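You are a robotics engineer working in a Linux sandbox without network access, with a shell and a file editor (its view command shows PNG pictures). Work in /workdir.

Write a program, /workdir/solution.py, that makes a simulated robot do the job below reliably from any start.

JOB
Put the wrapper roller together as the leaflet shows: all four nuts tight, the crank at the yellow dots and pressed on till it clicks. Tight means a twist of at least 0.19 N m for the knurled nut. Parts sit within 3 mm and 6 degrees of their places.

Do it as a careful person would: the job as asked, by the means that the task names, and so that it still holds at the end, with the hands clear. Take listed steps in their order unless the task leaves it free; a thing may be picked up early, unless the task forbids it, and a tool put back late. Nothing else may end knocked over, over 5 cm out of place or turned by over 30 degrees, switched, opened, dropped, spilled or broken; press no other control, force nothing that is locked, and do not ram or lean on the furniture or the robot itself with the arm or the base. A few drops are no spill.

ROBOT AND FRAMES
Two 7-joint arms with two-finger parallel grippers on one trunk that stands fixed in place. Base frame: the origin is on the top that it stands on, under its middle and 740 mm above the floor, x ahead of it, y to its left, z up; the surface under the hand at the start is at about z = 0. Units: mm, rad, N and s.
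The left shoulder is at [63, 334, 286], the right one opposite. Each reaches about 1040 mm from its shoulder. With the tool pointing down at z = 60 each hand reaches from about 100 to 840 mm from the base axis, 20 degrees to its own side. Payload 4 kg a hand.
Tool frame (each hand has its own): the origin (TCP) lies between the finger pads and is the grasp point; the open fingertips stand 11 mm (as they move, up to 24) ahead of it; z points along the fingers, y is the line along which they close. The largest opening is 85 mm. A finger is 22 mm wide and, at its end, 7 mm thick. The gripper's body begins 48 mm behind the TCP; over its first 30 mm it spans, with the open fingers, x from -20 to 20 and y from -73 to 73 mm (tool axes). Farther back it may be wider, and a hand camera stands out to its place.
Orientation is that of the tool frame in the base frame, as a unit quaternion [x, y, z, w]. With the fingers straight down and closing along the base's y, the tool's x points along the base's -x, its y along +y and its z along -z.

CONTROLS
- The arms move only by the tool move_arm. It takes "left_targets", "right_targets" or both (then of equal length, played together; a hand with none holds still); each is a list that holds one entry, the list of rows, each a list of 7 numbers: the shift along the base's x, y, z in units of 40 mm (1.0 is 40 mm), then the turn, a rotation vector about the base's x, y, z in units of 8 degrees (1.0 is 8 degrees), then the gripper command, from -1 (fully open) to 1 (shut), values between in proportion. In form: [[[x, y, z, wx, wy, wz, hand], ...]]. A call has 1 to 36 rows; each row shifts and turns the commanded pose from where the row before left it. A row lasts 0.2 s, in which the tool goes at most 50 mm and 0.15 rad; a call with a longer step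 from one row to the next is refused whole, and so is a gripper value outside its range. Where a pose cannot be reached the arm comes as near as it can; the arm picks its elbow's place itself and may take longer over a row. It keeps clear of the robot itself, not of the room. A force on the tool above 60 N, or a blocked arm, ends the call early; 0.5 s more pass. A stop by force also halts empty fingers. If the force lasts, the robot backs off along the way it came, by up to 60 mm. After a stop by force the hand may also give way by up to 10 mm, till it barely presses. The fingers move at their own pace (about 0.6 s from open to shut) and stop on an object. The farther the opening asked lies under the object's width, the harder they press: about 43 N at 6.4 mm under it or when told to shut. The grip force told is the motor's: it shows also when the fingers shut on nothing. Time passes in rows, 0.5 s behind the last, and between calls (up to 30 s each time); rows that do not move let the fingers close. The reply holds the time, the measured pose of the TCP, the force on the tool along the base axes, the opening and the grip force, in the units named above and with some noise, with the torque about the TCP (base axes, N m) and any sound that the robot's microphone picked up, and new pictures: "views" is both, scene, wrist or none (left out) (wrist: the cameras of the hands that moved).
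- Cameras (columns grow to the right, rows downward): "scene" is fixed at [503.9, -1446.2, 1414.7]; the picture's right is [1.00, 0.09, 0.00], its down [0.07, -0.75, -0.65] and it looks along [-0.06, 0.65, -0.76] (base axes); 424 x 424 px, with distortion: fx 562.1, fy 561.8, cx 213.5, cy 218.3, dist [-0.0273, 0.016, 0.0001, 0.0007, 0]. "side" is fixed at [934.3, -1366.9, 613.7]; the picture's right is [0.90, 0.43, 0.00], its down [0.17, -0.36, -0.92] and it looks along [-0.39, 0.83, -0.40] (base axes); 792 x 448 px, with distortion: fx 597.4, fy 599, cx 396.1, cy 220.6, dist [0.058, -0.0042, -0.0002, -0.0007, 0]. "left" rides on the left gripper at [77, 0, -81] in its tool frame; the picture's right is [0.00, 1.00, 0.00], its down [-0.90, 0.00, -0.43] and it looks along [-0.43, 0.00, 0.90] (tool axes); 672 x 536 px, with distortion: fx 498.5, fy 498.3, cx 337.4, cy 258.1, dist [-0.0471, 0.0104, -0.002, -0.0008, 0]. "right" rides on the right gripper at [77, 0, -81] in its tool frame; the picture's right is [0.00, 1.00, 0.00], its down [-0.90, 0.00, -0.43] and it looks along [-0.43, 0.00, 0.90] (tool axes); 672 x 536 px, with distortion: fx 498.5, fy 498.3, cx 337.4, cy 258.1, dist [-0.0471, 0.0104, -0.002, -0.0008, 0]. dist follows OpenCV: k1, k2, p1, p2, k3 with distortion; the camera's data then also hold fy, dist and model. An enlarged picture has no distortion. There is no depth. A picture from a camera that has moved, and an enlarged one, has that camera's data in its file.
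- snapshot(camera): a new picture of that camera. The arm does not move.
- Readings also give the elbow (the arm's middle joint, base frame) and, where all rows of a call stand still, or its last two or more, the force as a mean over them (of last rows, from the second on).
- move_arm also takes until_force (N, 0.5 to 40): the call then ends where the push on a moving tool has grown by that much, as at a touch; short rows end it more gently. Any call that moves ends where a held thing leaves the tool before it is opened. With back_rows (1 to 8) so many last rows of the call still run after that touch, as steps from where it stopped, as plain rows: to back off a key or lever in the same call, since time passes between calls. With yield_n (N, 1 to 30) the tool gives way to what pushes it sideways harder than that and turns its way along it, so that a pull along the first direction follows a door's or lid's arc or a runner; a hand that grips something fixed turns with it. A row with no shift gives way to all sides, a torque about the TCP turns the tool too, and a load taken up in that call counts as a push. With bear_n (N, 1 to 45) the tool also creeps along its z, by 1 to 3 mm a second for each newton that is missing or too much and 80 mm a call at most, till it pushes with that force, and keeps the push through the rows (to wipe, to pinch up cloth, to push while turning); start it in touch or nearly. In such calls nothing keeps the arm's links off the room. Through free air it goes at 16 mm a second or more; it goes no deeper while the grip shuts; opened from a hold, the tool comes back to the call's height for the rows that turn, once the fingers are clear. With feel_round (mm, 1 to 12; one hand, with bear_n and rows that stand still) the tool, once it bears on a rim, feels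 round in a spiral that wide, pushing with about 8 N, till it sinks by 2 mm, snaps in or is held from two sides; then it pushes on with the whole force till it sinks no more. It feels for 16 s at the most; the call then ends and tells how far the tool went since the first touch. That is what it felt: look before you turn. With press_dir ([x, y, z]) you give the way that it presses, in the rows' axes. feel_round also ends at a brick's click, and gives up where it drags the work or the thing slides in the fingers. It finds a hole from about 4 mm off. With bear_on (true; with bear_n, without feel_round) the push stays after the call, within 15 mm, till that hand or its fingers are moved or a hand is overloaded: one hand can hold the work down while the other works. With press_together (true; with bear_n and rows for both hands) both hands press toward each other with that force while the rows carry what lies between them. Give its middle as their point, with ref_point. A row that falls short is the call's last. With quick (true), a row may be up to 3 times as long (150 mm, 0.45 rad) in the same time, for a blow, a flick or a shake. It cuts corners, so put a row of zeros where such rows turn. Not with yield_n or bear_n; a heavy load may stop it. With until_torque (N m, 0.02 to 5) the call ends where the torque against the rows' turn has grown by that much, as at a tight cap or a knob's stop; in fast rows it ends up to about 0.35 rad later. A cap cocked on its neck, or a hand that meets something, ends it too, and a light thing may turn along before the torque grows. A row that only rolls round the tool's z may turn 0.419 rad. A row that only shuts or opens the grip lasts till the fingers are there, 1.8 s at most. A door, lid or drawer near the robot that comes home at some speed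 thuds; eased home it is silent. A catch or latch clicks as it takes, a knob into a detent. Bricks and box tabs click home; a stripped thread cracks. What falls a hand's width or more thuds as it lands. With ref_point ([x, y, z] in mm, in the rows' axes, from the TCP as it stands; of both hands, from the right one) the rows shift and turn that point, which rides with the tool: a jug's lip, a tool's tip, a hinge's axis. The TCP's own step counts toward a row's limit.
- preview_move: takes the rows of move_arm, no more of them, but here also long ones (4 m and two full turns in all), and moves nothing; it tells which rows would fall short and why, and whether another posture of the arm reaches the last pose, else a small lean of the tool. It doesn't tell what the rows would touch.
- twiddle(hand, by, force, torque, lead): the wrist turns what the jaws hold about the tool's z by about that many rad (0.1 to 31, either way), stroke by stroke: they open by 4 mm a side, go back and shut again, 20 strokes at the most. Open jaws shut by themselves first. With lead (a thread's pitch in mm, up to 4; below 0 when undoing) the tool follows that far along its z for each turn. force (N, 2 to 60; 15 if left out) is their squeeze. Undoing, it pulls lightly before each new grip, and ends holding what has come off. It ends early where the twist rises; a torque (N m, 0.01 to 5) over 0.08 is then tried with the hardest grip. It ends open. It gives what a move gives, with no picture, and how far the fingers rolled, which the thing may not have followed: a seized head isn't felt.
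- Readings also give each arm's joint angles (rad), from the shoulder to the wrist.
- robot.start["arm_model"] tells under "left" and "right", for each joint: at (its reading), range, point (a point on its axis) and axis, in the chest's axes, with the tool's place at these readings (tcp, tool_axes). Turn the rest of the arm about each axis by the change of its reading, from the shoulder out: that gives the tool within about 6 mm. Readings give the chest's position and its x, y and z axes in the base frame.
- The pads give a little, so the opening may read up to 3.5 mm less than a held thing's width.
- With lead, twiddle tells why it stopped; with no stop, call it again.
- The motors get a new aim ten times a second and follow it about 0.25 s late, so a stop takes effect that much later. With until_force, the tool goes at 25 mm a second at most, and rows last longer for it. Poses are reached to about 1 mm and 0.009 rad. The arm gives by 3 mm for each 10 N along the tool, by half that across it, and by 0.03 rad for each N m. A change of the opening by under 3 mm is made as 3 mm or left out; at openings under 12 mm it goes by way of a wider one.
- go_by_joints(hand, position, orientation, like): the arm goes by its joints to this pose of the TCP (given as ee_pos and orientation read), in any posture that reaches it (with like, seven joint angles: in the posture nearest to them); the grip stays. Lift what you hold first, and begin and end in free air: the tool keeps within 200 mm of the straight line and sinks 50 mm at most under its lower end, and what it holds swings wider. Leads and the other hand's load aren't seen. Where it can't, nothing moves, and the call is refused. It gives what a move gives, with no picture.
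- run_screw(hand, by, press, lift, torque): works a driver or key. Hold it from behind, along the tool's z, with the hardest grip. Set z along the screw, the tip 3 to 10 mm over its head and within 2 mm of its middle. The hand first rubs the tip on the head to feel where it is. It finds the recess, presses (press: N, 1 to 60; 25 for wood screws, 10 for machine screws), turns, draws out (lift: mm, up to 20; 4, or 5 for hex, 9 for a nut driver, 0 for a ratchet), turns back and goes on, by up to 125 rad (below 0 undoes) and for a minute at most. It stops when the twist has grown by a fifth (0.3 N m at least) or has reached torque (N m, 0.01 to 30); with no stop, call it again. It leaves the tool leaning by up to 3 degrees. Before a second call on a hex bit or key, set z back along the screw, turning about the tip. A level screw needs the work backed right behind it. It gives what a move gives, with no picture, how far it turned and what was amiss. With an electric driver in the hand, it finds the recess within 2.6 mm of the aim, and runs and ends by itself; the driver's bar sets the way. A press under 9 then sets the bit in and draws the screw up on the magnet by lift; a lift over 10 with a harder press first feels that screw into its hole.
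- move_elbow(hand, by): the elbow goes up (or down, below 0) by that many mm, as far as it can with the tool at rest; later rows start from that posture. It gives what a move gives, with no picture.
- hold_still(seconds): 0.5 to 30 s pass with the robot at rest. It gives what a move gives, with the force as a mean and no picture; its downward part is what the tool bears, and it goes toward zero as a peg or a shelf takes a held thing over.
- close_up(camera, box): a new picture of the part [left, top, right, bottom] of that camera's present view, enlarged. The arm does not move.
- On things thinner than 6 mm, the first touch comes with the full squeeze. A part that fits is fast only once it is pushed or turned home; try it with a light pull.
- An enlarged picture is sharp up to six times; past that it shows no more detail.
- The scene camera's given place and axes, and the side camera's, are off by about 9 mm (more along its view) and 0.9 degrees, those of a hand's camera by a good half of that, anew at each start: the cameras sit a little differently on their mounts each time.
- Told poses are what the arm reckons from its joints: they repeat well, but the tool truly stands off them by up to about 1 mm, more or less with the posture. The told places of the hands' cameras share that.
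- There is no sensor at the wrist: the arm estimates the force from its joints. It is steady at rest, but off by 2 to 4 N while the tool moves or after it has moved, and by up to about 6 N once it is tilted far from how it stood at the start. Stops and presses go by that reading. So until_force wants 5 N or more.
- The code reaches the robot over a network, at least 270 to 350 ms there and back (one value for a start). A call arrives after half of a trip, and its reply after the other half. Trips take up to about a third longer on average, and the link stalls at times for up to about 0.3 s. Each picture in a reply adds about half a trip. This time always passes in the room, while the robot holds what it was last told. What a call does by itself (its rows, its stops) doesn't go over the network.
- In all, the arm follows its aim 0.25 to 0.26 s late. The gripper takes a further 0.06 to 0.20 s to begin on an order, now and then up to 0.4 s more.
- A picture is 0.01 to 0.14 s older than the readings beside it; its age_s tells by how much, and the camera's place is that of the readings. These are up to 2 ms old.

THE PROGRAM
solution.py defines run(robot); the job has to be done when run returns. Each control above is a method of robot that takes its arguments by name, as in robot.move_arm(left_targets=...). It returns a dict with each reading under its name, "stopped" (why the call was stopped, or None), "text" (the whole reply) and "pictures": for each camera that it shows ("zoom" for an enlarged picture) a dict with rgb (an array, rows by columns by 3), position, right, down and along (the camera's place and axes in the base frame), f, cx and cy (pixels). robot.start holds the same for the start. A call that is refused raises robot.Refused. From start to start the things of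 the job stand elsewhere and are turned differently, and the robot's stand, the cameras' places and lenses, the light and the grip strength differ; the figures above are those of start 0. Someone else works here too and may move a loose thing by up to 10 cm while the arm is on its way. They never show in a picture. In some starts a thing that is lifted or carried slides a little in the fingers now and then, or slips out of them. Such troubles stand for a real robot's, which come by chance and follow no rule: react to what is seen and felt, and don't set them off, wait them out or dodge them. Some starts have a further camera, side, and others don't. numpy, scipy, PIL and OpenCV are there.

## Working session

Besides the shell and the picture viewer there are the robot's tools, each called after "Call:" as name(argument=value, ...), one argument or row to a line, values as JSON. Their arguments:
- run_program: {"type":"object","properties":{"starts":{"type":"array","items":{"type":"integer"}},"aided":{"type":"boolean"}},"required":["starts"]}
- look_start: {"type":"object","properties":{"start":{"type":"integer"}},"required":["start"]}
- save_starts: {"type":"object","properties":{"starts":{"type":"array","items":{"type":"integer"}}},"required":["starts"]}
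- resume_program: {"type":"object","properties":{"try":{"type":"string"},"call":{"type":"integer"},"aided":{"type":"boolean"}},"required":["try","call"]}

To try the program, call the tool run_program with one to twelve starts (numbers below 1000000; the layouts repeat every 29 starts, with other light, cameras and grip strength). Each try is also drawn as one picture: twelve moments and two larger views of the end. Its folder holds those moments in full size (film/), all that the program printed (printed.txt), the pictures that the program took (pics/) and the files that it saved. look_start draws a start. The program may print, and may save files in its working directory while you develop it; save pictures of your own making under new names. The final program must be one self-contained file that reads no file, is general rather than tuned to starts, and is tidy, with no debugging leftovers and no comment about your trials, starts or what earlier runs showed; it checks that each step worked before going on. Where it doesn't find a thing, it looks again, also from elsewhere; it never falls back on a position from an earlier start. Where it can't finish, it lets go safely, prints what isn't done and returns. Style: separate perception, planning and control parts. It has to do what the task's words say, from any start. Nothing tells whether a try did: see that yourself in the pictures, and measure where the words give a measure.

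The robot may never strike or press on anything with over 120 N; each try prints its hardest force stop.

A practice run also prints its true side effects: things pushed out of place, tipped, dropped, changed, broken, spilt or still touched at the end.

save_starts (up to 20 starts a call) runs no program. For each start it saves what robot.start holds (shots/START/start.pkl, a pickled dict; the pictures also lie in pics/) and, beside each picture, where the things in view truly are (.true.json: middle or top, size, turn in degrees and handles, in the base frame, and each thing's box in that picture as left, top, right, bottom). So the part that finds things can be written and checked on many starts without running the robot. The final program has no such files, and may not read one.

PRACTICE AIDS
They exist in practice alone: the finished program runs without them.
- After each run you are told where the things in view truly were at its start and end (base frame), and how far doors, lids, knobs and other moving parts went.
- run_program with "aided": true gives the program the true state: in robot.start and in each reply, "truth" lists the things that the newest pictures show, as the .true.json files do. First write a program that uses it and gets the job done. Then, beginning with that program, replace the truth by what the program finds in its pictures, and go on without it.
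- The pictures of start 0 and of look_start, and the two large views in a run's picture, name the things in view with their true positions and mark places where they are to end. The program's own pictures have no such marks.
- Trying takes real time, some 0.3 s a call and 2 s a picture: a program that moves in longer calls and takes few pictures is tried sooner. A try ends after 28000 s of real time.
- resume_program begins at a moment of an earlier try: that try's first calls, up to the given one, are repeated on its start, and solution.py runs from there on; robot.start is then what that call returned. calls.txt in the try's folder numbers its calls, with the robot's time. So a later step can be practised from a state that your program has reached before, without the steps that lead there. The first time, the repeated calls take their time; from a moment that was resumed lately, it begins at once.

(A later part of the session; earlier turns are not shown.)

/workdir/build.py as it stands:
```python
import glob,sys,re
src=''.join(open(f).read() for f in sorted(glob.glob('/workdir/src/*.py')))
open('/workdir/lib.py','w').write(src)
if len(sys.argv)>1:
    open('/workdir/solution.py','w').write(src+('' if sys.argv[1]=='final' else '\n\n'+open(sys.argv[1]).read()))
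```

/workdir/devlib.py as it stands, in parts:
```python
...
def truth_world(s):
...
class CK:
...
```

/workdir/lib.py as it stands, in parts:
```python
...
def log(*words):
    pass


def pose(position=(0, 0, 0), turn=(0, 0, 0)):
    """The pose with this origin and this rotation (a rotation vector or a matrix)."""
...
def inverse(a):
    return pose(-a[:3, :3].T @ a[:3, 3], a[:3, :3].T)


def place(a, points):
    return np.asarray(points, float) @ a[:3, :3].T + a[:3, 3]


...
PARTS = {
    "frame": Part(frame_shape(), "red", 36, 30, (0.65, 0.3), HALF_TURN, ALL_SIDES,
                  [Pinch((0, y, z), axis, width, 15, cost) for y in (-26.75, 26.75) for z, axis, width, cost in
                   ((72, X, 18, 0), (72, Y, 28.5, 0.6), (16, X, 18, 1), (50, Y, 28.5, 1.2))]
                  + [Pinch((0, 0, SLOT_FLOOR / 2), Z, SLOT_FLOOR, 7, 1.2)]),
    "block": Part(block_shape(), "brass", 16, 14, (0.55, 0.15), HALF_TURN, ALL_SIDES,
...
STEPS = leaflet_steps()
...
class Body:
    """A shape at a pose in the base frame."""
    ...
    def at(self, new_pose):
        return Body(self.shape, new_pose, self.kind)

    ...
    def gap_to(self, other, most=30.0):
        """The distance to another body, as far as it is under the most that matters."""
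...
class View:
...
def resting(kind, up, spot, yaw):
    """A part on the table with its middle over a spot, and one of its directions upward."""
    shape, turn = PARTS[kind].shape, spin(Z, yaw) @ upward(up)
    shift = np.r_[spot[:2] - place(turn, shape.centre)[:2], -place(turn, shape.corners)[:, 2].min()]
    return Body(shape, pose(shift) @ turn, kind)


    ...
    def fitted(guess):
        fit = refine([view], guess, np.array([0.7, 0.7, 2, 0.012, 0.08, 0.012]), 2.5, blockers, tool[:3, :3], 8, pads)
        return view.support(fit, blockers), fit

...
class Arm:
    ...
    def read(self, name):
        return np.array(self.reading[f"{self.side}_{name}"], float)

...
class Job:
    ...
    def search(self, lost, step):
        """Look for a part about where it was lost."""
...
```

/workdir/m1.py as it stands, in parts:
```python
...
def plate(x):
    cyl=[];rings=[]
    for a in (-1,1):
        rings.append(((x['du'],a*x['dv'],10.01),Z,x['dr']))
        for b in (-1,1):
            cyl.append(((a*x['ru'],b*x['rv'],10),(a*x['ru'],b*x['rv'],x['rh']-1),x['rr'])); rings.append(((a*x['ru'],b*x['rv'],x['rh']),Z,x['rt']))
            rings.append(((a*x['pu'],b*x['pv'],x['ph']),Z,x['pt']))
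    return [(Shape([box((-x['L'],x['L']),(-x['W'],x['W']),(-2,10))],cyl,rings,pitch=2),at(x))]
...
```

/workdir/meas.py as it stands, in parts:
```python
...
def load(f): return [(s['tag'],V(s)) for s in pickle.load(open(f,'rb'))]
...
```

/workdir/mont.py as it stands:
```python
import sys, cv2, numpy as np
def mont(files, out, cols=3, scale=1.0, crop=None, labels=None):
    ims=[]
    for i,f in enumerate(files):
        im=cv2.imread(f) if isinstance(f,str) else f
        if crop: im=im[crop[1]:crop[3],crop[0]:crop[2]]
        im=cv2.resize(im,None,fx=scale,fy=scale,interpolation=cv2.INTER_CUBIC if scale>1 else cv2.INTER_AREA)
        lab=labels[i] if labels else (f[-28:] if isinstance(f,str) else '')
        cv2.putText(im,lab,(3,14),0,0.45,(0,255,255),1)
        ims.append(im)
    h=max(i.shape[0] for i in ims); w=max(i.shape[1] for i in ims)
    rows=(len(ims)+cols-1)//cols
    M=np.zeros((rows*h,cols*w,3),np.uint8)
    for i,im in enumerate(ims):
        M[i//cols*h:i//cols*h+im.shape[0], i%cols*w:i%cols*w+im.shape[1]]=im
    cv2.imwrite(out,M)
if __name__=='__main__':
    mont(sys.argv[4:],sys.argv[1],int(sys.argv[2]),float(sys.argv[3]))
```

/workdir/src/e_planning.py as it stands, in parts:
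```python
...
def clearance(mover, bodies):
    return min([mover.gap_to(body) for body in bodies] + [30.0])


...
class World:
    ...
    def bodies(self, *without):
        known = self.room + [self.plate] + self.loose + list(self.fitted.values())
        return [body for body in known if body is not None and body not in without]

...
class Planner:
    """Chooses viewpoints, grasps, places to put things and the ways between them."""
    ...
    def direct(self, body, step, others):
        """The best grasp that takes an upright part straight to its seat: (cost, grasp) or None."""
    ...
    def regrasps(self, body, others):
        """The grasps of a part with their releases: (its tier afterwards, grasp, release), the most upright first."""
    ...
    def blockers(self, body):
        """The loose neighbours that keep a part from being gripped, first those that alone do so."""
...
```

```bash
cd /workdir; export OMP_NUM_THREADS=1 OPENBLAS_NUM_THREADS=1; cat > t14.py <<'E'
from devlib import *
import re,sys,os
for d in sorted(sum([glob.glob(f'runs/{r}_start*') for r in sys.argv[1:]],[])):
    if not os.path.exists(d+'/ck_0.pkl') or 1000<=int(d.split('start')[1])<3000: continue
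    c=CK(d[5:]+'/ck_0.pkl'); L=open(d+'/log.txt').read().split('\n'); inv=inverse(c.world.plate.pose)
    for i,l in enumerate(L):
        if 'slipped' in l:
            ck=re.search(r'CHECKPOINT (\w+)',L[i+1]).group(1); e=pickle.load(open(f'{d}/ck_{ck}.pkl','rb')); t=place(inv,e['hands'][e['side']]['aim'][:3,3])
            out=''
            for m in L[i+2:]:
                if m.startswith(('STEP','LOST','  pick')): break
                g=re.match(r'  fallen ([a-z ]+) ([\d.]+) \[(.*?)\] \[(.*?)\]',m)
                if g: out=f"{g.group(2)} at {place(inv,np.array(g.group(3).split(),float)).round()} up {np.array(g.group(4).split(),float).round(1)}"
            print(d[5:],l.split()[2],'tool',t.round(),out)
E
python3 t14.py 030 031 032 033 034
```

```text
030_start0 frame tool [ 35.  16. 231.] 0.72 at [ 34. -21.  30.] up [1.  0.2 0. ]
030_start11 frame tool [128. -78. 229.] 0.48 at [153.  -5.  45.] up [ 0.1 -1.   0.2]
030_start5 nut tool [267. -31.  80.] 0.91 at [263. -62.   4.] up [-0.2  0.   1. ]
030_start8 crank tool [308. 222.  86.] 0.67 at [303. 213.  11.] up [0. 1. 0.]
030_start9 bar tool [-120.  100.  174.] 0.88 at [-171.  120.    6.] up [-0. -0. -1.]
030_start9 ramp tool [121.  79. 212.] 0.28 at [ 58. 138. 104.] up [ 1.  -0.2 -0. ]
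030_start9 ramp tool [-277.   16.  204.] 0.87 at [-332.  -38.   21.] up [-0. -1. -0.]
031_start42 ramp tool [-342.  195.   83.] 0.85 at [-289.  203.   20.] up [-0. -1. -0.]
031_start42 ramp tool [-374.  129.   65.] 0.86 at [-487.  101.   21.] up [-0. -1. -0.]
031_start42 ramp tool [-374.  129.   65.] 0.91 at [-443.   48.   15.] up [-0.   0.5 -0.9]
032_start0 frame tool [-128.  -92.  198.] 0.81 at [-130.  -83.   44.] up [-0.  0.  1.]
032_start0 crank tool [190.  70. 111.] 0.6 at [224.  93.  10.] up [0. 1. 0.]
032_start11 block tool [-227.   66.   89.] 0.64 at [-288.  115.   13.] up [ 1.  0. -0.]
032_start11 ramp tool [-230.  157.   78.] 0.94 at [-241.  143.   30.] up [ 0. -0.  1.]
032_start28 block tool [347. 220.  67.] 0.74 at [347. 218.  17.] up [0. 0. 1.]
032_start28 crank tool [257. 218.  56.] 0.74 at [263. 205.  10.] up [-0.  1. -0.]
032_start5 block tool [-42.  47. 183.] 0.72 at [-79.  67.  31.] up [0. 1. 0.]
032_start5 ramp tool [  1. -66. 165.] 0.97 at [   7. -161.   16.] up [ 0.   0.5 -0.9]
032_start9 block tool [-33.  -5. 183.] 0.55 at [18. 29. 30.] up [ 0.  0. -1.]
033_start19 bar tool [-109.   50.  173.] 0.87 at [-159.   63.    7.] up [-0. -0. -1.]
033_start19 bar tool [-178.   76.  170.] 0.9 at [-216.   86.    8.] up [0. 0. 1.]
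033_start19 bar tool [-144.   79.  166.] 0.85 at [-102.   90.   21.] up [-1.   0.3  0.1]
033_start26 block tool [ 223. -112.   66.] 0.82 at [ 220. -107.   16.] up [0. 0. 1.]
033_start26 ramp tool [-150.  121.  157.] 0.94 at [-175.  115.   29.] up [0. 0. 1.]
033_start50 block tool [271. -63.  66.] 0.82 at [256. -50.  16.] up [0. 0. 1.]
```

```bash
cd /workdir; export OMP_NUM_THREADS=1 OPENBLAS_NUM_THREADS=1; cat > t15.py <<'E'
from devlib import *
import sys,time
def case(seed):
    rng=np.random.default_rng(seed); i=int(rng.choice([0,1,2,3,5,6,8,9,10,11,12,13,14,15,16])); step=STEPS[i]; kind=step.kind
    s=int(rng.choice([0,1,2,3,4,5,6,7,9,10,11,13,20,21])); K,W=truth_world(s); P=Planner(K,W)
    for t in STEPS[:i+1]:
        c=[b for b in W.loose if b.kind==t.kind]
        if c: W.loose.remove(c[0])
        if t is not step: W.fitted[t.name]=Body(PARTS[t.kind].shape,W.plate.pose@t.seat,t.kind)
    tiers=PARTS[kind].tiers
    while True:
        tier=tiers[rng.integers(len(tiers))]; up=tier[rng.integers(len(tier))]; x,y=rng.uniform(-160,160),rng.uniform(-130,230)
        b=resting(kind,up,place(W.plate.pose,(x,y,0)),rng.uniform(0,6.3))
        if abs(x)<100 and abs(y)<78: b=b.at(pose((0,0,14.6))@b.pose)
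        elif abs(x)<80 and abs(y-165)<58: b=b.at(pose((0,0,8.3))@b.pose)
        if clearance(b,W.bodies())>0 and all(o.gap_to(b)>0 for o in W.bodies()): break
    W.loose.append(b); return s,step,P,W,b,(round(x),round(y)),up
if __name__=='__main__':
  for seed in range(int(sys.argv[1]),int(sys.argv[2])):
    s,step,P,W,b,xy,up=case(seed); t0=time.time(); o=W.bodies(b)
    r='direct' if P.direct(b,step,o) else 'regrasp' if next(P.regrasps(b,o),None) else 'blocker' if P.blockers(b) else 'FAIL'
    print(seed,r,step.name,xy,up.round(1),round(time.time()-t0),flush=True)
E
timeout 550 python3 t15.py 0 100 > /tmp/o1 & timeout 550 python3 t15.py 100 200 > /tmp/o2; wait; cat /tmp/o1 /tmp/o2 | awk '{print $2}' | sort | uniq -c; cat /tmp/o1 /tmp/o2 | grep FAIL
```

```text
     21 FAIL
      4 blocker
     49 direct
     94 regrasp
1 FAIL dotted bar (13, -30) [-0. -0. -1.] 21
5 FAIL dotted front nut (5, -27) [0. 0. 1.] 55
6 FAIL plain bar (-42, 5) [1. 0. 0.] 33
12 FAIL plain back nut (-99, -65) [-0. -0. -1.] 29
13 FAIL back ramp (36, -129) [-0.   0.5 -0.9] 65
17 FAIL dotted back nut (18, 3) [0. 0. 1.] 79
46 FAIL dotted bar (-35, -13) [1. 0. 0.] 20
55 FAIL crank (-146, -8) [0. 1. 0.] 10
58 FAIL dotted bar (11, -33) [-1. -0. -0.] 32
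64 FAIL dotted bar (-139, -15) [-1. -0. -0.] 18
67 FAIL dotted back nut (4, -23) [0.9 0.5 0. ] 32
68 FAIL dotted bar (-61, -129) [-1. -0. -0.] 11
128 FAIL dotted front nut (-21, 15) [-0. -0. -1.] 47
130 FAIL dotted front nut (-62, 17) [1. 0. 0.] 51
137 FAIL dotted bar (22, -6) [0. 0. 1.] 41
139 FAIL plain bar (-115, -103) [-1. -0. -0.] 12
145 FAIL dotted bar (119, -55) [0. 0. 1.] 39
171 FAIL dotted back nut (14, -32) [-0. -0. -1.] 49
182 FAIL dotted back nut (-8, -23) [0. 0. 1.] 62
187 FAIL plain front nut (2, -21) [-0.5  0.9  0. ] 23
188 FAIL plain bar (-46, -66) [-1. -0. -0.] 15
```

```bash
cd /workdir && ls && cat cfg.json && echo && cat cfg_bench.json && wc -l src/*.py x_dev.py build.py
```

```text
__pycache__
build.py
cfg.json
cfg_bench.json
det0.pkl
det1.pkl
dev.py
devlib.py
e0.py
e1.py
e_drop.py
ed.py
ev.sh
fix.pkl
lg.sh
lib.py
lib_old.py
m1.py
m2.py
m3.py
m4.py
meas.py
mont.py
ms.py
o0
o1
p1.py
p2.py
p3.py
p4.py
pics
q1.py
runs
shots
solution.py
src
src_v1
src_v2
src_v3
start0
t1.py
t10.py
t11.py
t12.py
t13.py
t14.py
t15.py
t2.py
t3.py
t4.py
t5.py
t6.py
t7.py
t8.py
t9.py
tr.py
truth.pkl
v
x_dev.py
x_survey.py
x_t.py
{"resume":"033_start19/ck_e509.pkl","steps":10}

{"from":{"2000":{"steps":0,"extra":"e_drop.py","drops":5,"drop_kinds":["ramp","nut","bar","ramp","block","frame","nut"]}}}
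   184 src/a_geometry.py
   248 src/b_models.py
   327 src/c_perception.py
   315 src/d_finding.py
   503 src/e_planning.py
   143 src/f_control.py
   383 src/g_hand.py
   226 src/h_job.py
    59 x_dev.py
     5 build.py
  2393 total
```

```bash
cd /workdir && cat x_dev.py && cat build.py && cat ev.sh
```

```text
import pickle,time,json,os,sys,traceback,random
np.set_printoptions(precision=2,suppress=True,linewidth=200)
CFG=json.load(open('/workdir/cfg.json'))
START=int(os.getcwd().split('start')[-1])
CFG.update(next((v for k,v in sorted(CFG.get('from',{}).items(),key=lambda kv:-int(kv[0])) if START>=int(k)),{}))
_log=open('log.txt','w'); _trace=open('trace.txt','w'); G={}
def log(*w):
    print(*[round(float(x),2) if isinstance(x,(float,np.floating)) else x for x in w],file=_log,flush=True)
    if w[0] in('LOST','SETBACK') and 'job' in G: save(G['job'],G['robot'],'e%d'%G['robot'].n)
class Counted:
    def __init__(s,robot,n=0):
        s.r,s.n,s.start,s.Refused=robot,n,robot.start,robot.Refused; s.last=robot.start
        s.truth=[]; s.rng=random.Random(START); s.drops=CFG.get('chaos',0) if START>=CFG.get('chaos_from',1000) else 0
    def __getattr__(s,name):
        f=getattr(s.r,name)
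        def call(**k):
            job=G.get('job'); h=job and job.hand
            if s.drops and h and h.load and name=='move_arm' and len(k)==1 and s.last[h.side+'_finger_gap']>h.width-4 and s.rng.random()<CFG.get('rate',0.04):
                rows=k[h.side+'_targets'][0]; cut=s.rng.randrange(len(rows)); s.drops-=1; s.n+=3
                f(**{h.side+'_targets':[rows[:cut]+[[0]*6+[rows[0][6]]]]}); r=f(**{h.side+'_targets':[[[0]*6+[1-2*(h.width+6)/85]]*4]})
                log('CHAOS',h.load.kind,r[h.side+'_ee_pos'],'call',s.n)
                r=f(**{h.side+'_targets':[[[0]*6+[rows[0][6]]]]}); r['stopped']=r['stopped'] or 'the held thing left the tool'; s.last=r; return r
            s.n+=1
            r=f(**k)
            if r.get('truth') and r.get('pictures'): s.truth=r['truth']
            if 'time_s' in r:
                s.last=r; d=h.side if h else 'right'
                print(s.n,name,r['time_s'],r[d+'_ee_pos'],r[d+'_joint angles'],r[d+'_finger_gap'],r[d+'_gripper_force'],r[d+'_wrist_force'],str(r['stopped'])[:60],file=_trace,flush=True)
            return r
        return call
SH={'stand':None,'plate':PLATE,'cradle':CRADLE,'leaflet':LEAFLET,'wall':WALL,**{k:p.shape for k,p in PARTS.items()}}
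def enc(b): return b and (b.kind,b.pose)
def dec(e): return e and Body(SH[e[0]],e[1],e[0])
def save(job,robot,tag):
    w=job.world
    d=dict(n=robot.n,room=[enc(b) for b in w.room[1:]],plate=enc(w.plate),loose=[enc(b) for b in w.loose],fitted={k:enc(b) for k,b in w.fitted.items()},grey=job.grey,side=job.hand.side,
      hands={h.side:dict(err=h.mount_error,load=enc(h.load),width=h.width,aim=h.arm.aim,command=h.arm.command,reading={k:v for k,v in robot.last.items() if k!='pictures'}) for h in (job.left,job.right)},start=robot.start)
    pickle.dump(d,open(f'ck_{tag}.pkl','wb')); log('== CHECKPOINT',tag,'call',robot.n,'t',robot.last['time_s'],'real',round(time.time()-T0))
def restore(robot,path):
    d=pickle.load(open(path,'rb')); now=robot.start; robot.start=d['start']; robot.n=d['n']; job=Job(robot); w=job.world
    w.room+=[dec(e) for e in d['room']]; w.plate=dec(d['plate']); w.loose+=[dec(e) for e in d['loose']]; w.fitted.update({k:dec(e) for k,e in d['fitted'].items()}); job.grey=d['grey']
    for h in (job.left,job.right):
        e=d['hands'][h.side]; h.mount_error,h.load,h.width=e['err'],dec(e['load']),e['width']; h.arm.command,h.arm.reading=e['command'],now; robot.last=now; h.arm.aim=h.arm.tool; h.calibrated=norm(h.mount_error[:3,3])>0
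        if h.side==d['side']: job.hand=h
    return job
T0=time.time()
NAME={'side frame':'frame','bridge bar':'bar','bearing block':'block','dough ramp':'ramp','knurled nut':'nut','crank':'crank','drive roller':'drive roller','pressure roller':'pressure roller'}
def run(robot):
    robot=Counted(robot); G['robot']=robot
    try:
        if CFG.get('resume'): job=G['job']=restore(robot,'/workdir/runs/'+CFG['resume'])
        else: job=G['job']=Job(robot); job.prepare(); save(job,robot,'0')
        for i,step in enumerate(STEPS[:CFG.get('steps',99)]):
            if step.name not in job.world.fitted:
                log('STEP',step.name,'call',robot.n); job.do(step); save(job,robot,str(i+1))
        if CFG.get('extra'): exec(open('/workdir/'+CFG['extra']).read(),dict(globals(),job=job,robot=robot))
        else: job.hand.park()
    except Exception as e:
        log(traceback.format_exc()[-900:]); print('FAILED',repr(e))
import glob,sys,re
src=''.join(open(f).read() for f in sorted(glob.glob('/workdir/src/*.py')))
open('/workdir/lib.py','w').write(src)
if len(sys.argv)>1:
    open('/workdir/solution.py','w').write(src+('' if sys.argv[1]=='final' else '\n\n'+open(sys.argv[1]).read()))
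#!/bin/bash
# ev.sh RUN starts... : the events of some tries
r=$1; shift
for s in "$@"; do echo "== $s"; grep -E "STEP|BENCH|LOST|SETBACK|fallen|put down|RELAY|hop|preview|CHAOS|Error|NUDGE|crank hangs" runs/${r}_start$s/log.txt | awk '/^STEP/{s=$0;next} {if(s!="")print s; s=""; print}' | sed 's/ would fall short: row [0-9, ]*(/ /; s/ (1 is at the shoulder)//; s/; short by.*//; s/  */ /g' | cut -c1-130 | uniq -c | sed 's/^ *1 //' | head -${N:-40}; done
```

```bash
cd /workdir && cat src/h_job.py src/g_hand.py
```

```text
class Job:
    """The whole assembly."""

    def __init__(self, robot):
        self.world = World([])
        self.right, self.left = (Hand(robot, side, self.world) for side in ("right", "left"))
        shoulders = [hand.arm.kinematics.shoulder for hand in (self.right, self.left)]
        self.world.room.append(Body(stand_shape(shoulders), np.eye(4), "stand"))
        self.hand = self.right
        self.grey = None
        self.last_seen = {}

    def use(self, hand):
        """Go on with this hand, the other one out of the way."""
        if hand is not self.hand:
            log("USE", hand.side)
            self.hand.park()
            self.hand = hand
        hand.unpark()
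        if not hand.calibrated:
            hand.calibrate(self.world.plate)

    def find_workplace(self):
        """Find the plate, calibrate the camera on it, and find what stands behind it."""
        hand, world = self.hand, self.world
        for spot in ((380, -300, 0), (300, -220, 0), (330, -380, 0), (420, -220, 0), (250, -300, 0), (450, -400, 0)):
            view = hand.look_at(np.array(spot, float), 470, 90 * DEG)
            plate = view and find_plate(view, world.room)
            if plate:
                break
        else:
            raise Setback("the plate was not found")
        world.plate, views = hand.calibrate(plate)
        self.grey = plate_grey(views, world.plate)
        wall = Body(WALL, world.plate.pose @ pose(LEAFLET_Y * Y), "wall")
        world.room.append(wall)
        for facing in (105, 60, 150):
            view = hand.look_at(place(world.plate.pose, (0, CRADLE_Y, 40)), 400, heading(world.plate.pose) + facing * DEG)
            found = find_rollers(view, world.plate, self.grey) if view else []
            views += [view] if view else []
            if len(found) == 3:
                break
        else:
            raise Setback("the rollers were not found")
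        world.room += [found[0], find_leaflet(views, world.plate)]
        world.loose += found[1:]
        return views

    def notice(self, view, all_rests):
        """Add the missing parts that a view shows; they oust those that it should show and does not."""
        world = self.world
        doubtful = [body for body in world.loose for others in [world.bodies(body)]
                    if view.sight(body, others) > 0.7 and not sighted(view, body, others)]
        for kind in ("frame", "ramp", "block", "bar", "crank", "nut", "drive roller", "pressure roller"):
            if kind in world.missing(*doubtful):
                rests = [up for tier in PARTS[kind].tiers[:None if all_rests else 1] for up in tier[:4]]
                world.loose += find_parts(view, kind, rests, self.grey, world.bodies(*doubtful), world.on_bench)
        for body in doubtful:
            ousted = body.kind not in world.missing(*doubtful) or any(map(body.overlaps, world.loose_but(*doubtful)))
            log("  doubtful", body.kind, body.centre, ousted)
            if ousted:
                world.loose.remove(body)

    def survey(self, centre, radius, views=(), all_rests=False):
        """Look over the table about a point until no part is missing."""
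        world = self.world
        spots = world.spots(30)
        spots = spots[norm((spots - centre)[:, :2]) < radius]
        views = list(views)
        for _ in range(20):
            for view in views:
                self.notice(view, all_rests)
            for view in views:
                spots = spots[~covered(view, spots, world.bodies())]
            spots = spots[np.min([body.distance(spots + 5 * Z) for body in world.bodies()], 0) > 8]
            log("survey", len(spots), world.missing())
            if not world.missing() or not len(spots):
                return
            weights = np.exp(-2 * (norm(spots - centre) / radius) ** 2)
            target = spots[np.argmax((norm(spots[:, None] - spots) < 150) @ weights)]
            views = list(filter(None, [self.hand.look_at(target, 430)]))
            spots = spots[norm(spots - target) > (45 if views else 100)]

    def examine(self, kind, spot, step, guesses=()):
        """Look from several sides for a part that fell about a spot; it may have gone onto its guides or into its seat."""
        world, hand = self.world, self.hand
        facing = heading(hand.arm.aim @ TOOL_DOWN)
        views = [hand.look_at(spot * (1, 1, 0) + 35 * Z, 320, facing + turn * DEG, -10 * DEG) for turn in (0, 110, -110)]
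        views, seat = list(filter(None, views)), world.plate.pose @ step.seat
        guided = kind == step.kind != "crank" and norm((spot - seat[:3, 3])[:2]) < 60
        if guided:
            guesses = [Body(PARTS[kind].shape, pose(height * Z) @ seat, kind)
                       for height in np.arange(0, step.entry + step.release[2, 3] + 3, 3)]
        body = find_fallen(views, kind, self.grey, world.bodies(), spot, guesses) if len(views) > 1 else None
        if body and not world.is_mirage(body):
            shift, tilt = misplacement(body, seat)
            guided = guided and norm(shift[:2]) < 3 and tilt < 6 * DEG
            log("  examined", shift, tilt / DEG)
            if guided and kind == "nut" and abs(shift[2] - THREAD_LENGTH) < 3:
                hand.run_down(step)
            elif guided and kind != "nut" and abs(shift[2]) < 2.5:
                world.fitted[step.name] = body.at(seat)
            else:
                world.loose.append(body)
        return views

    def rummage(self, centre, radius, step, views=()):
        """Look over the table for parts that may lie any way up, and make sure of each from several sides."""
        known = self.world.loose_but()
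        self.survey(centre, radius, views, all_rests=True)
        for body in self.world.loose_but(*known):
            self.world.loose.remove(body)
            self.examine(body.kind, body.centre, step, [body])

    def search(self, lost, step):
        """Look for a part about where it was lost."""
        self.last_seen[lost.kind] = lost.spot
        self.hand.clear_off()
        views = self.examine(lost.kind, lost.spot, step) if lost.fallen else []
        if lost.kind in self.world.missing():
            self.use(self.right)
            if lost.fallen:
                self.rummage(lost.spot, 260, step, views)
            else:
                self.survey(lost.spot, 160)
                if lost.kind in self.world.missing():
                    self.examine(lost.kind, lost.spot, step)

    def hunt(self, step):
        """Look everywhere for the part that a step needs."""
        world, middle = self.world, self.world.plate.centre * (1, 1, 0)
        self.use(self.right)
        self.rummage(middle, 620, step)
        spot = self.last_seen.get(step.kind, middle)
        for place_to_look in [spot, middle, *circle(spot, Z, 180, 6)[0]]:
            if step.kind not in world.missing():
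                return
            if world.on_bench(place_to_look):
                self.examine(step.kind, place_to_look, step)

    def fit_one(self, step, parts, taker):
        """Take the handiest of some parts straight to its seat; gives False if none lies well for that."""
        world = self.world
        plans = [(plan[0] + norm(body.centre - world.plate.centre) / 1000, plan[1], body) for body in parts
                 for plan in [taker.planner.direct(body, step, world.bodies(body))] if plan]
        if plans:
            _, grasp, body = min(plans, key=lambda plan: plan[0])
            self.use(taker)
            taker.pick(body, grasp)
            taker.insert(step)
        return bool(plans)

    def move_one(self, step, parts, taker):
        """Set one of some parts down where it lies better for a step (if any); gives False if there is no way."""
        for body, hand in itertools.product(parts, (self.right, self.left)):
            plan = hand.planner.relay(body, step, taker.planner)
            if plan:
                log("  RELAY", body.kind, hand.side, plan[1][0].centre)
                self.use(hand)
                hand.pick(body, plan[0])
                hand.put_down(*plan[1])
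                return True
        return False

    def attempt(self, step):
        """Fit a part for a step, or else move something so that one can be fitted; fallen parts come first."""
        world = self.world
        parts = [body for body in world.loose if body.kind == step.kind]
        strays = [body for body in parts if world.on_plate(body)]
        for group in (strays, [body for body in parts if body not in strays]):
            for taker in (hand for hand in (self.right, self.left) if group and hand.planner.serves(step)):
                blockers = (other for body in group for other in self.right.planner.blockers(body))
                if self.fit_one(step, group, taker) or self.move_one(step, group, taker) \
                        or group is strays and self.move_one(None, group, taker) or self.move_one(None, blockers, taker):
                    return
        world.loose.remove(parts[0])
        world.mirages.append(parts[0].centre)
        raise Lost(f"the {step.kind} can't be gripped where it lies", step.kind, parts[0].centre)

    def set_aside(self):
        """Put down whatever the hand still holds."""
        hand = self.hand
        if hand.load:
            held = hand.load.at(hand.arm.tool @ hand.load.pose)
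            for release in sorted(releases(held.kind, hand.grasp), key=lambda way: (PARTS[held.kind].tier(way.rest), way.cost)):
                put = hand.planner.shelf(held, hand.grasp, release, hand.planner, lambda put: True)
                if put:
                    return hand.put_down(*put)
            hand.lay_down()

    def prepare(self):
        self.left.park()
        views = self.find_workplace()
        for _ in range(2):
            if self.world.missing():
                self.survey(self.world.plate.centre * (1, 1, 0), 620, views)
            views = []

    def do(self, step):
        """Do one step, recovering from what goes wrong on the way."""
        world, clue, reason, hunts = self.world, None, "", 2
        for _ in range(24):
            try:
                self.set_aside()
                at_hand = any(body.kind == step.kind for body in world.loose)
                if clue:
                    lost, clue = clue, None
                    self.search(lost, step)
                elif step.kind in world.missing() and hunts > at_hand:
                    hunts -= 1
                    self.hunt(step)
                elif at_hand:
                    self.attempt(step)
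                else:
                    reason = f"no {step.kind} was found"
            except Lost as lost:
                log("LOST", lost)
                clue, reason = lost, lost
            except Setback as setback:
                log("SETBACK", setback)
                reason = setback
            if step.name in world.fitted:
                return
        raise Setback(reason)


class Hand:
    """One arm with its camera, at work on the things of the world."""

    PARKED = {"left": (0.8, -0.3, 0, 0.9, 0, 0.9), "right": (-0.3, -0.3, 0, 0.9, 0, 0.9)}
    TIGHT, TIGHT_ENOUGH = 0.28, 0.22

    def __init__(self, robot, side, world):
        self.robot, self.side, self.world = robot, side, world
        self.arm = Arm(robot, side)
        self.planner = Planner(self.arm.kinematics, world)
        self.mount = inverse(self.arm.tool) @ told_camera(robot.start["pictures"][side])
        self.mount_error = np.eye(4)
        self.calibrated = False
        self.load = None
        self.width = 0.0
        self.unsure = False

    # ---- getting about

    def park(self):
        """Draw the arm up and back, out of the other one's way."""
        arm = self.arm
        arm.follow([arm.kinematics.within_reach(pose(max(250 - arm.aim[2, 3], 0) * Z) @ arm.aim)])
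        arm.follow([arm.kinematics.within_reach(pose((-20, -20, max(380 - arm.aim[2, 3], 0))) @ arm.aim)])
        arm.take_posture(np.r_[self.PARKED[self.side], arm.read("joint angles")[6]])

    def clear_off(self):
        """Draw the empty hand straight up from among the things."""
        arm = self.arm
        arm.follow([arm.kinematics.within_reach(pose(max(ROD_TOP + 45 - arm.aim[2, 3], 0) * Z) @ arm.aim, 6)], 8, until_force=15)

    def unpark(self):
        """Bring the hand down from its parking posture."""
        if self.arm.aim[2, 3] > 600 and not self.arm.take_posture(self.arm.kinematics.posture(self.planner.home())):
            raise Setback(f"the {self.side} arm does not come down")

    def move(self, path, stride=44.0, **options):
        """Follow a path that should be free."""
        stopped = self.arm.follow(path, stride, **options)
        self.check_hold()
        if stopped or norm(self.arm.tool[:3, 3] - path[-1][:3, 3]) > 8:
            raise Setback(f"the {self.side} arm did not get there ({stopped})")

    def travel(self, goal):
        """Go up, across and down to a pose, if need be from a fresh posture; gives False if there is no way."""
        if self.arm.flipped and not self.load:
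            self.hop(goal)
        return self.swing(goal) or self.hop(goal) and self.swing(goal)

    def swing(self, goal):
        arm = self.arm
        for route in itertools.islice(self.planner.routes(arm.aim, goal, arm.gap, self.load), 5):
            if arm.reaches(route):
                self.move(route)
                arm.straighten()
                return True
        return False

    def hop(self, goal):
        """Rise, and go by the joints into a fresh posture on the way to a pose; gives whether the arm moved so."""
        arm = self.arm
        arm.follow([self.planner.aloft(arm.aim, arm.gap, self.load)], 20, until_force=15)
        joints = arm.read("joint angles")
        hopped = any(np.abs(posture - joints).max() > 0.1 and arm.take_posture(posture)
                     for posture in self.planner.hops(joints, goal, arm.gap, self.load))
        log("   hop", hopped, joints, arm.read("joint angles"))
        self.check_hold()
        return hopped

    @property
    def squeeze(self):
        """How far under the width of what it holds the gripper is told to close."""
        return max(9, self.width / 3)

    def check_hold(self):
        if self.load and self.arm.gap < self.width - self.squeeze + 3.5:
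            load, self.load = self.load.at(self.arm.tool @ self.load.pose), None
            raise Lost(f"the {load.kind} slipped out of the fingers", load.kind, load.centre)

    # ---- looking

    def view(self):
        self.arm.rest()
        self.check_hold()
        picture = self.robot.snapshot(camera=self.side)["pictures"][self.side]
        fingers = Body(finger_shape(round(self.arm.gap)), told_camera(picture) @ inverse(self.mount))
        return View(picture, self.mount_error, fingers)

    def look_at(self, point, distance, facing=None, lean=-22 * DEG):
        """A view of a point from about that far, or None if the camera can't get there."""
        facing = heading(self.arm.aim @ TOOL_DOWN) if facing is None else facing
< truncated 51 characters >iewpoints(self.mount, point, distance, facing, lean), 0, 16, 4):
            if self.travel(tool):
                if not self.load and self.arm.gap < 80:
                    self.arm.open_to(FULL_OPENING)
                return self.view()
        return None

    def calibrate(self, plate):
        """Look at the plate from many sides to learn how the camera sits; gives the plate and the views."""
        views = []
        for facing, lean, distance in ((105, -25, 330), (135, 12, 400), (180, -5, 340), (225, 10, 400),
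                                       (270, -25, 330), (330, 0, 340), (60, -10, 330), (20, 0, 330), (300, 10, 330)):
            tool = tool_pose((0, 0, 0), heading(plate.pose) + facing * DEG, lean * DEG)
            tool[:3, 3] = place(plate.pose, 45 * Z) - place(tool @ self.mount, distance * Z)
            near = self.arm.kinematics.within_reach(tool, 25)
            if len(views) < 6 and norm(near[:3, 3] - tool[:3, 3]) < 50 and self.arm.kinematics.effort(near) < 1:
                if self.travel(near):
                    views.append(self.view())
        if len(views) < 3:
            raise Setback("the plate could not be seen from enough sides")
        fitted = list(self.world.fitted.values())
        self.mount_error, plate = calibrate(views, plate, fitted)
        supports = [view.support(plate, fitted) for view in views]
        log("calibrated", self.mount_error[:3, 3], np.round(supports, 2), plate.pose[:3, 3])
        if np.median(supports) < 0.5:
            raise Setback("the views of the plate do not agree")
        self.calibrated = True
        return plate, views

    # ---- picking up and putting down

    def pick(self, body, grasp):
        """Grip a loose part and lift it."""
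        arm, world = self.arm, self.world
        arm.open_to(grasp.opening)
        if not self.travel(arm.kinematics.within_reach(backed(body.pose @ grasp.tool, 65), 6)):
            self.planner.failed.append(body.pose @ grasp.tool)
            raise Setback(f"there is no way to the {body.kind}")
        view = self.view()
        seen = sighted(view, body, world.bodies(body))
        world.loose.remove(body)
        if seen is None:
            self.planner.failed.append(body.pose @ grasp.tool)
            world.mirages.append(body.centre)
            raise Lost(f"the {body.kind} is not where it was", body.kind, body.centre, body.corners[:, 2].min() > 1)
        world.loose.append(seen)
        log("  pick", body.kind, seen.centre, "off", seen.centre - body.centre, rotation_between(body.pose, seen.pose)[2] / DEG,
            "support", round(view.support(seen, world.bodies(seen)), 2), "lean", round(np.arccos(min(1, -arm.tool[2, 2])) / DEG))
        if norm(seen.corners - body.corners).max() > 6:
            raise Setback(f"the {body.kind} lies otherwise than thought")
        offset = arm.tool[:3, 3] - view.hand.pose[:3, 3]
        tool = pose(offset) @ seen.pose @ grasp.tool
        retreat = [backed(tool, distance) for distance in (30, 65)]
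        if not arm.reaches([retreat[0], tool]):
            self.planner.failed.append(tool)
            raise Setback(f"the arm does not reach the {body.kind}")
        stopped = arm.follow([backed(tool, 45)], 10, until_force=8) or arm.follow([tool], 5, until_force=8)
        if not stopped:
            arm.settle(tool)
            self.width = grasp.width
            arm.open_to(self.width - self.squeeze)
            log("  gap", arm.gap, arm.read("gripper_force"), arm.read("wrist_force"))
        world.loose.remove(seen)
        if stopped or not grasp.width - 4.5 < arm.gap < grasp.width + 2.5:
            self.planner.failed.append(tool)
            arm.open_to(grasp.opening)
            arm.follow(retreat[1:], 20)
            raise Lost(f"the fingers missed the {body.kind}", body.kind, seen.centre, seen.corners[:, 2].min() > 1)
        self.load = seen.at(inverse(grasp.tool))
        self.unsure = tilt_of(seen) > 2 * DEG
        way_out = [arm.kinematics.within_reach(stage, 6) for stage in self.planner.way_out(seen, tool)]
        self.move(way_out[:1], 4)
        self.move(way_out[1:], 12)

    @property
    def grasp(self):
        return Grasp(inverse(self.load.pose), self.width, self.width, 0)

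    def inspect_load(self, view):
        """Measure how the held part sits in the fingers."""
        tool = view.hand.pose
        held = held_pose(view, self.load.at(tool @ self.load.pose), self.world.bodies())
        change = pose_error(self.load.pose, inverse(tool) @ held.pose)
        log("  load", change[:3], change[3:] / DEG, round(view.support(held, self.world.bodies()), 2), self.arm.gap)
        self.load = held.at(inverse(tool) @ held.pose)
        return held

    def let_go(self, play):
        """Open the fingers a little and draw them back."""
        arm = self.arm
        self.load = None
        arm.open_to(self.width + play)
        arm.follow([arm.kinematics.within_reach(backed(arm.aim, 40), 4)], 8, until_force=15)

    def put_down(self, put, release):
        """Let the held part go at a pose on the table, from which it comes to lie as put."""
        arm = self.arm
        if not self.travel(backed(release @ inverse(self.load.pose), 35)):
            self.planner.failed.append(release @ inverse(self.load.pose))
            raise Setback("there is no way to a free spot")
        self.inspect_load(self.view())
        tool = release @ inverse(self.load.pose)
        tool[2, 3] += max(1.5 - hand_at(tool, self.width + 10).corners[:, 2].min(), 0)
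        flat = norm(self.load.at(tool @ self.load.pose).corners - put.corners).max() < 1.5
        if not arm.follow([pose(8 * Z) @ tool], 10, until_force=12):
            arm.follow([pose(-2 * flat * Z) @ tool], 1.5, until_force=5)
        self.check_hold()
        flat &= norm(arm.tool[:3, 3] - tool[:3, 3]) < 4
        log("  put down", put.kind, put.centre, put.pose[2, :3], flat, pose_error(tool, arm.tool)[:3])
        self.let_go(18 if flat else 10)
        if self.unsure or not flat:
            raise Lost(f"the {put.kind} was left to find its rest", put.kind, put.centre)
        self.world.loose.append(put)

    def lay_down(self):
        """Lower the held part until it touches something, and let it go there."""
        arm, load = self.arm, self.load
        arm.follow([pose(-load.at(arm.aim @ load.pose).corners[:, 2].min() * Z) @ arm.aim], 5, until_force=6)
        spot = place(arm.tool @ load.pose, load.shape.centre)
        self.let_go(10)
        raise Lost(f"the {load.kind} had to be laid down", load.kind, spot)

    # ---- fitting

    def present(self, step):
        """Carry the held part to its seat; gives the turn with which it goes in."""
        world = self.world
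        for _ in range(2):
            fit = self.planner.fitting(step, self.grasp, world.bodies())
            if fit is None:
                break
            if self.travel(self.planner.over_seat(step, fit[1]) @ inverse(self.load.pose)):
                return fit[1]
            self.planner.failed.append(world.plate.pose @ step.seat @ step.release @ fit[1] @ inverse(self.load.pose))
        raise Setback(f"the {step.name} can't be brought to its place as it is held")

    def line_up(self, step, turn, distance):
        """Bring the held part in line with its seat, that far off; gives the tool's pose for letting it go."""
        arm = self.arm
        for _ in range(4):
            view = self.view()
            held = self.inspect_load(view)
            seat = seat_in_view(view, self.world, step, held)
            goal = pose(arm.tool[:3, 3] - view.hand.pose[:3, 3]) @ seat @ step.release @ turn @ inverse(self.load.pose)
            way = seat[:3, :3] @ (inverse(step.seat)[:3, :3] @ step.way)
            there = pose(distance * way) @ goal
            error = pose_error(arm.tool, there)
            log("  line up", error[:3], error[3:] / DEG)
            if norm(error[:3] - way * (error[:3] @ way)) < 0.7 and norm(error[:3]) < 2 and norm(error[3:]) < 0.6 * DEG:
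                break
            if error[2] < -14:
                arm.settle(pose(-error[2] * Z) @ there)
                self.move([pose(error[2] * Z) @ arm.aim], 5, until_force=8)
            else:
                arm.settle(there)
        return goal, way

    def push(self, goal, way, stages, force):
        """Go straight toward a goal in stages of (distance left, stride); gives the distance left at the end."""
        arm = self.arm
        for left, stride in stages:
            step = left - (arm.tool[:3, 3] - goal[:3, 3]) @ way
            if step < 0 and arm.follow([pose(step * way) @ arm.aim], stride, until_force=force):
                break
        arm.rest()
        self.check_hold()
        error = pose_error(goal, arm.tool)
        log("  pushed", error[:3], error[3:] / DEG, arm.read("wrist_force"), arm.read("torque"))
        return error[:3] @ way

    def feed(self, goal, way, entry, slack=2.0):
        """Push the held part along its guides, feeling round where it catches; gives whether it got there."""
        stages = [(max(entry - 20, 5), 2), (5, 5), (-3, 1.5)]
        left = self.push(goal, way, stages, 7)
        for _ in range(3):
            if left < slack:
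                break
            self.arm.feel(-way, 3)
            before, left = left, self.push(goal, way, stages, 7)
            if before - left < 1.5:
                break
        return left < slack

    def press_on(self, goal, way, entry):
        """Press the held crank on till it clicks, and draw the roller back to its middle; gives whether it clicked."""
        arm = self.arm
        arm.heard = ""
        if not self.feed(goal, way, entry, 6):
            return False
        for force in range(8, 27, 3):
            if "snap" not in arm.heard and "click" not in arm.heard:
                arm.bear(-way, force)
                self.check_hold()
                log("  bear", force, pose_error(goal, arm.tool)[:3] @ way, arm.read("wrist_force") @ way)
        if "snap" not in arm.heard and "click" not in arm.heard:
            return False
        home = arm.tool[:3, 3] @ way
        for _ in range(16):
            arm.follow([pose(1.5 * way) @ arm.aim] * 2, 5)
            log("  draw", pose_error(goal, arm.tool)[:3] @ way, arm.read("wrist_force") @ way)
            if arm.tool[:3, 3] @ way > home + 4.2:
                break
        return True

    def plumb(self, crank):
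        """Close the fingers loosely round the crank's handle where it should hang."""
        arm, others = self.arm, self.world.bodies()
        for grasp in self.planner.grasps(crank):
            tool = crank.pose @ grasp.tool
            if min(self.planner.room_for(backed(tool, distance), 60, others + [crank]) for distance in (0, 30, 65)) > 3:
                arm.open_to(60)
                if self.travel(backed(tool, 65)) and not arm.follow([tool], 5, until_force=8):
                    arm.settle(tool)
                    arm.open_to(30)
                    arm.open_to(22)
                    arm.open_to(40)
                arm.follow([backed(arm.aim, 40)], 8, until_force=15)
                return

    def tighten(self, nut):
        """Run a nut down from the start of its thread and tighten it; gives whether it is tight."""
        arm = self.arm
        arm.open_to(34)
        arm.follow([over_nut(nut, arm.aim)], 5, until_force=10)
        arm.settle(arm.aim)
        expected, rolled, tight = 2 * np.pi * THREAD_LENGTH / THREAD_PITCH, 0.0, False
        for _ in range(10):
            angle, stopped = arm.screw(float(np.clip(expected + 3 - rolled, 5, 21)),
                                       self.TIGHT if rolled < expected + 6 else self.TIGHT_ENOUGH)
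            rolled += angle
            log("  screw", angle, stopped, arm.tool[:3, 3] - nut[:3, 3], arm.gap)
            tight = "torque asked" in stopped and rolled > expected - 7
            if tight or "nothing" in stopped or rolled > expected + 16:
                break
        arm.open_to(36)
        arm.follow([arm.kinematics.within_reach(backed(arm.aim, 40), 4)], 8, until_force=15)
        return tight

    def run_down(self, step):
        """Tighten a nut that already sits on its rod."""
        nut = self.world.plate.pose @ step.seat @ step.release
        tools = [over_nut(nut, tool_pose(np.zeros(3), facing)) for facing in np.arange(0, 360, 30) * DEG]
        self.arm.open_to(40)
        if not self.travel(backed(min(tools, key=self.planner.effort), 40)) or not self.tighten(nut):
            raise Lost(f"the {step.name} did not get tight", step.kind, nut[:3, 3])
        self.confirm(step)

    def insert(self, step):
        """Put the held part into its seat, make it fast if it has to be, and let it go."""
        arm = self.arm
        turn = self.present(step)
        for _ in range(3):
            goal, way = self.line_up(step, turn, step.entry + 4)
            if (self.press_on if step.kind == "crank" else self.feed)(goal, way, step.entry):
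                break
            self.move([pose((step.entry + 4 - (arm.tool - goal)[:3, 3] @ way) * way) @ arm.aim], 5, until_force=20)
        else:
            self.planner.failed.append(goal)
            raise Setback(f"the {step.name} does not go in")
        if step.kind == "nut":
            nut, self.load = goal @ self.load.pose, None
            if not self.tighten(nut):
                raise Lost(f"the {step.name} did not get tight", step.kind, nut[:3, 3])
        else:
            self.let_go(25 if step.kind == "crank" else 8)
        self.confirm(step)

    def confirm(self, step):
        """Look whether a part that has been let go sits in its place; a crank is made to hang straight."""
        world, known = self.world, self.world.bodies()
        seat = world.plate.pose @ step.seat
        guess = body = Body(PARTS[step.kind].shape, seat, step.kind)
        for _ in range(3 if step.kind == "crank" else 0):
            self.arm.rest(3)
            guess = hanging_crank(self.view(), seat, known)
            log("  crank hangs", rotation_between(seat, guess.pose) @ seat[:3, 0] / DEG, place(inverse(seat), guess.pose[:3, 3]))
            if norm(rotation_between(seat, guess.pose)) < 3 * DEG:
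                break
            self.plumb(body)
        views = [self.view()]
        for turn in (90, -90, 180, None):
            support, seen = joint_fit(views, guess, known, 2.5)
            shift, tilt = misplacement(seen, seat)
            log("  confirm", round(support, 2), seat[:3, :3].T @ shift, tilt / DEG)
            if support > 0.45 and norm(shift) < (3 if len(views) > 1 else 4) and tilt < 5 * DEG:
                world.fitted[step.name] = body
                return
            if turn is not None:
                views += filter(None, [self.look_at(body.centre, 230, heading(views[0].hand.pose @ TOOL_DOWN) + turn * DEG)])
        raise Lost(f"the {step.name} does not sit in its place", step.kind, body.centre)
```

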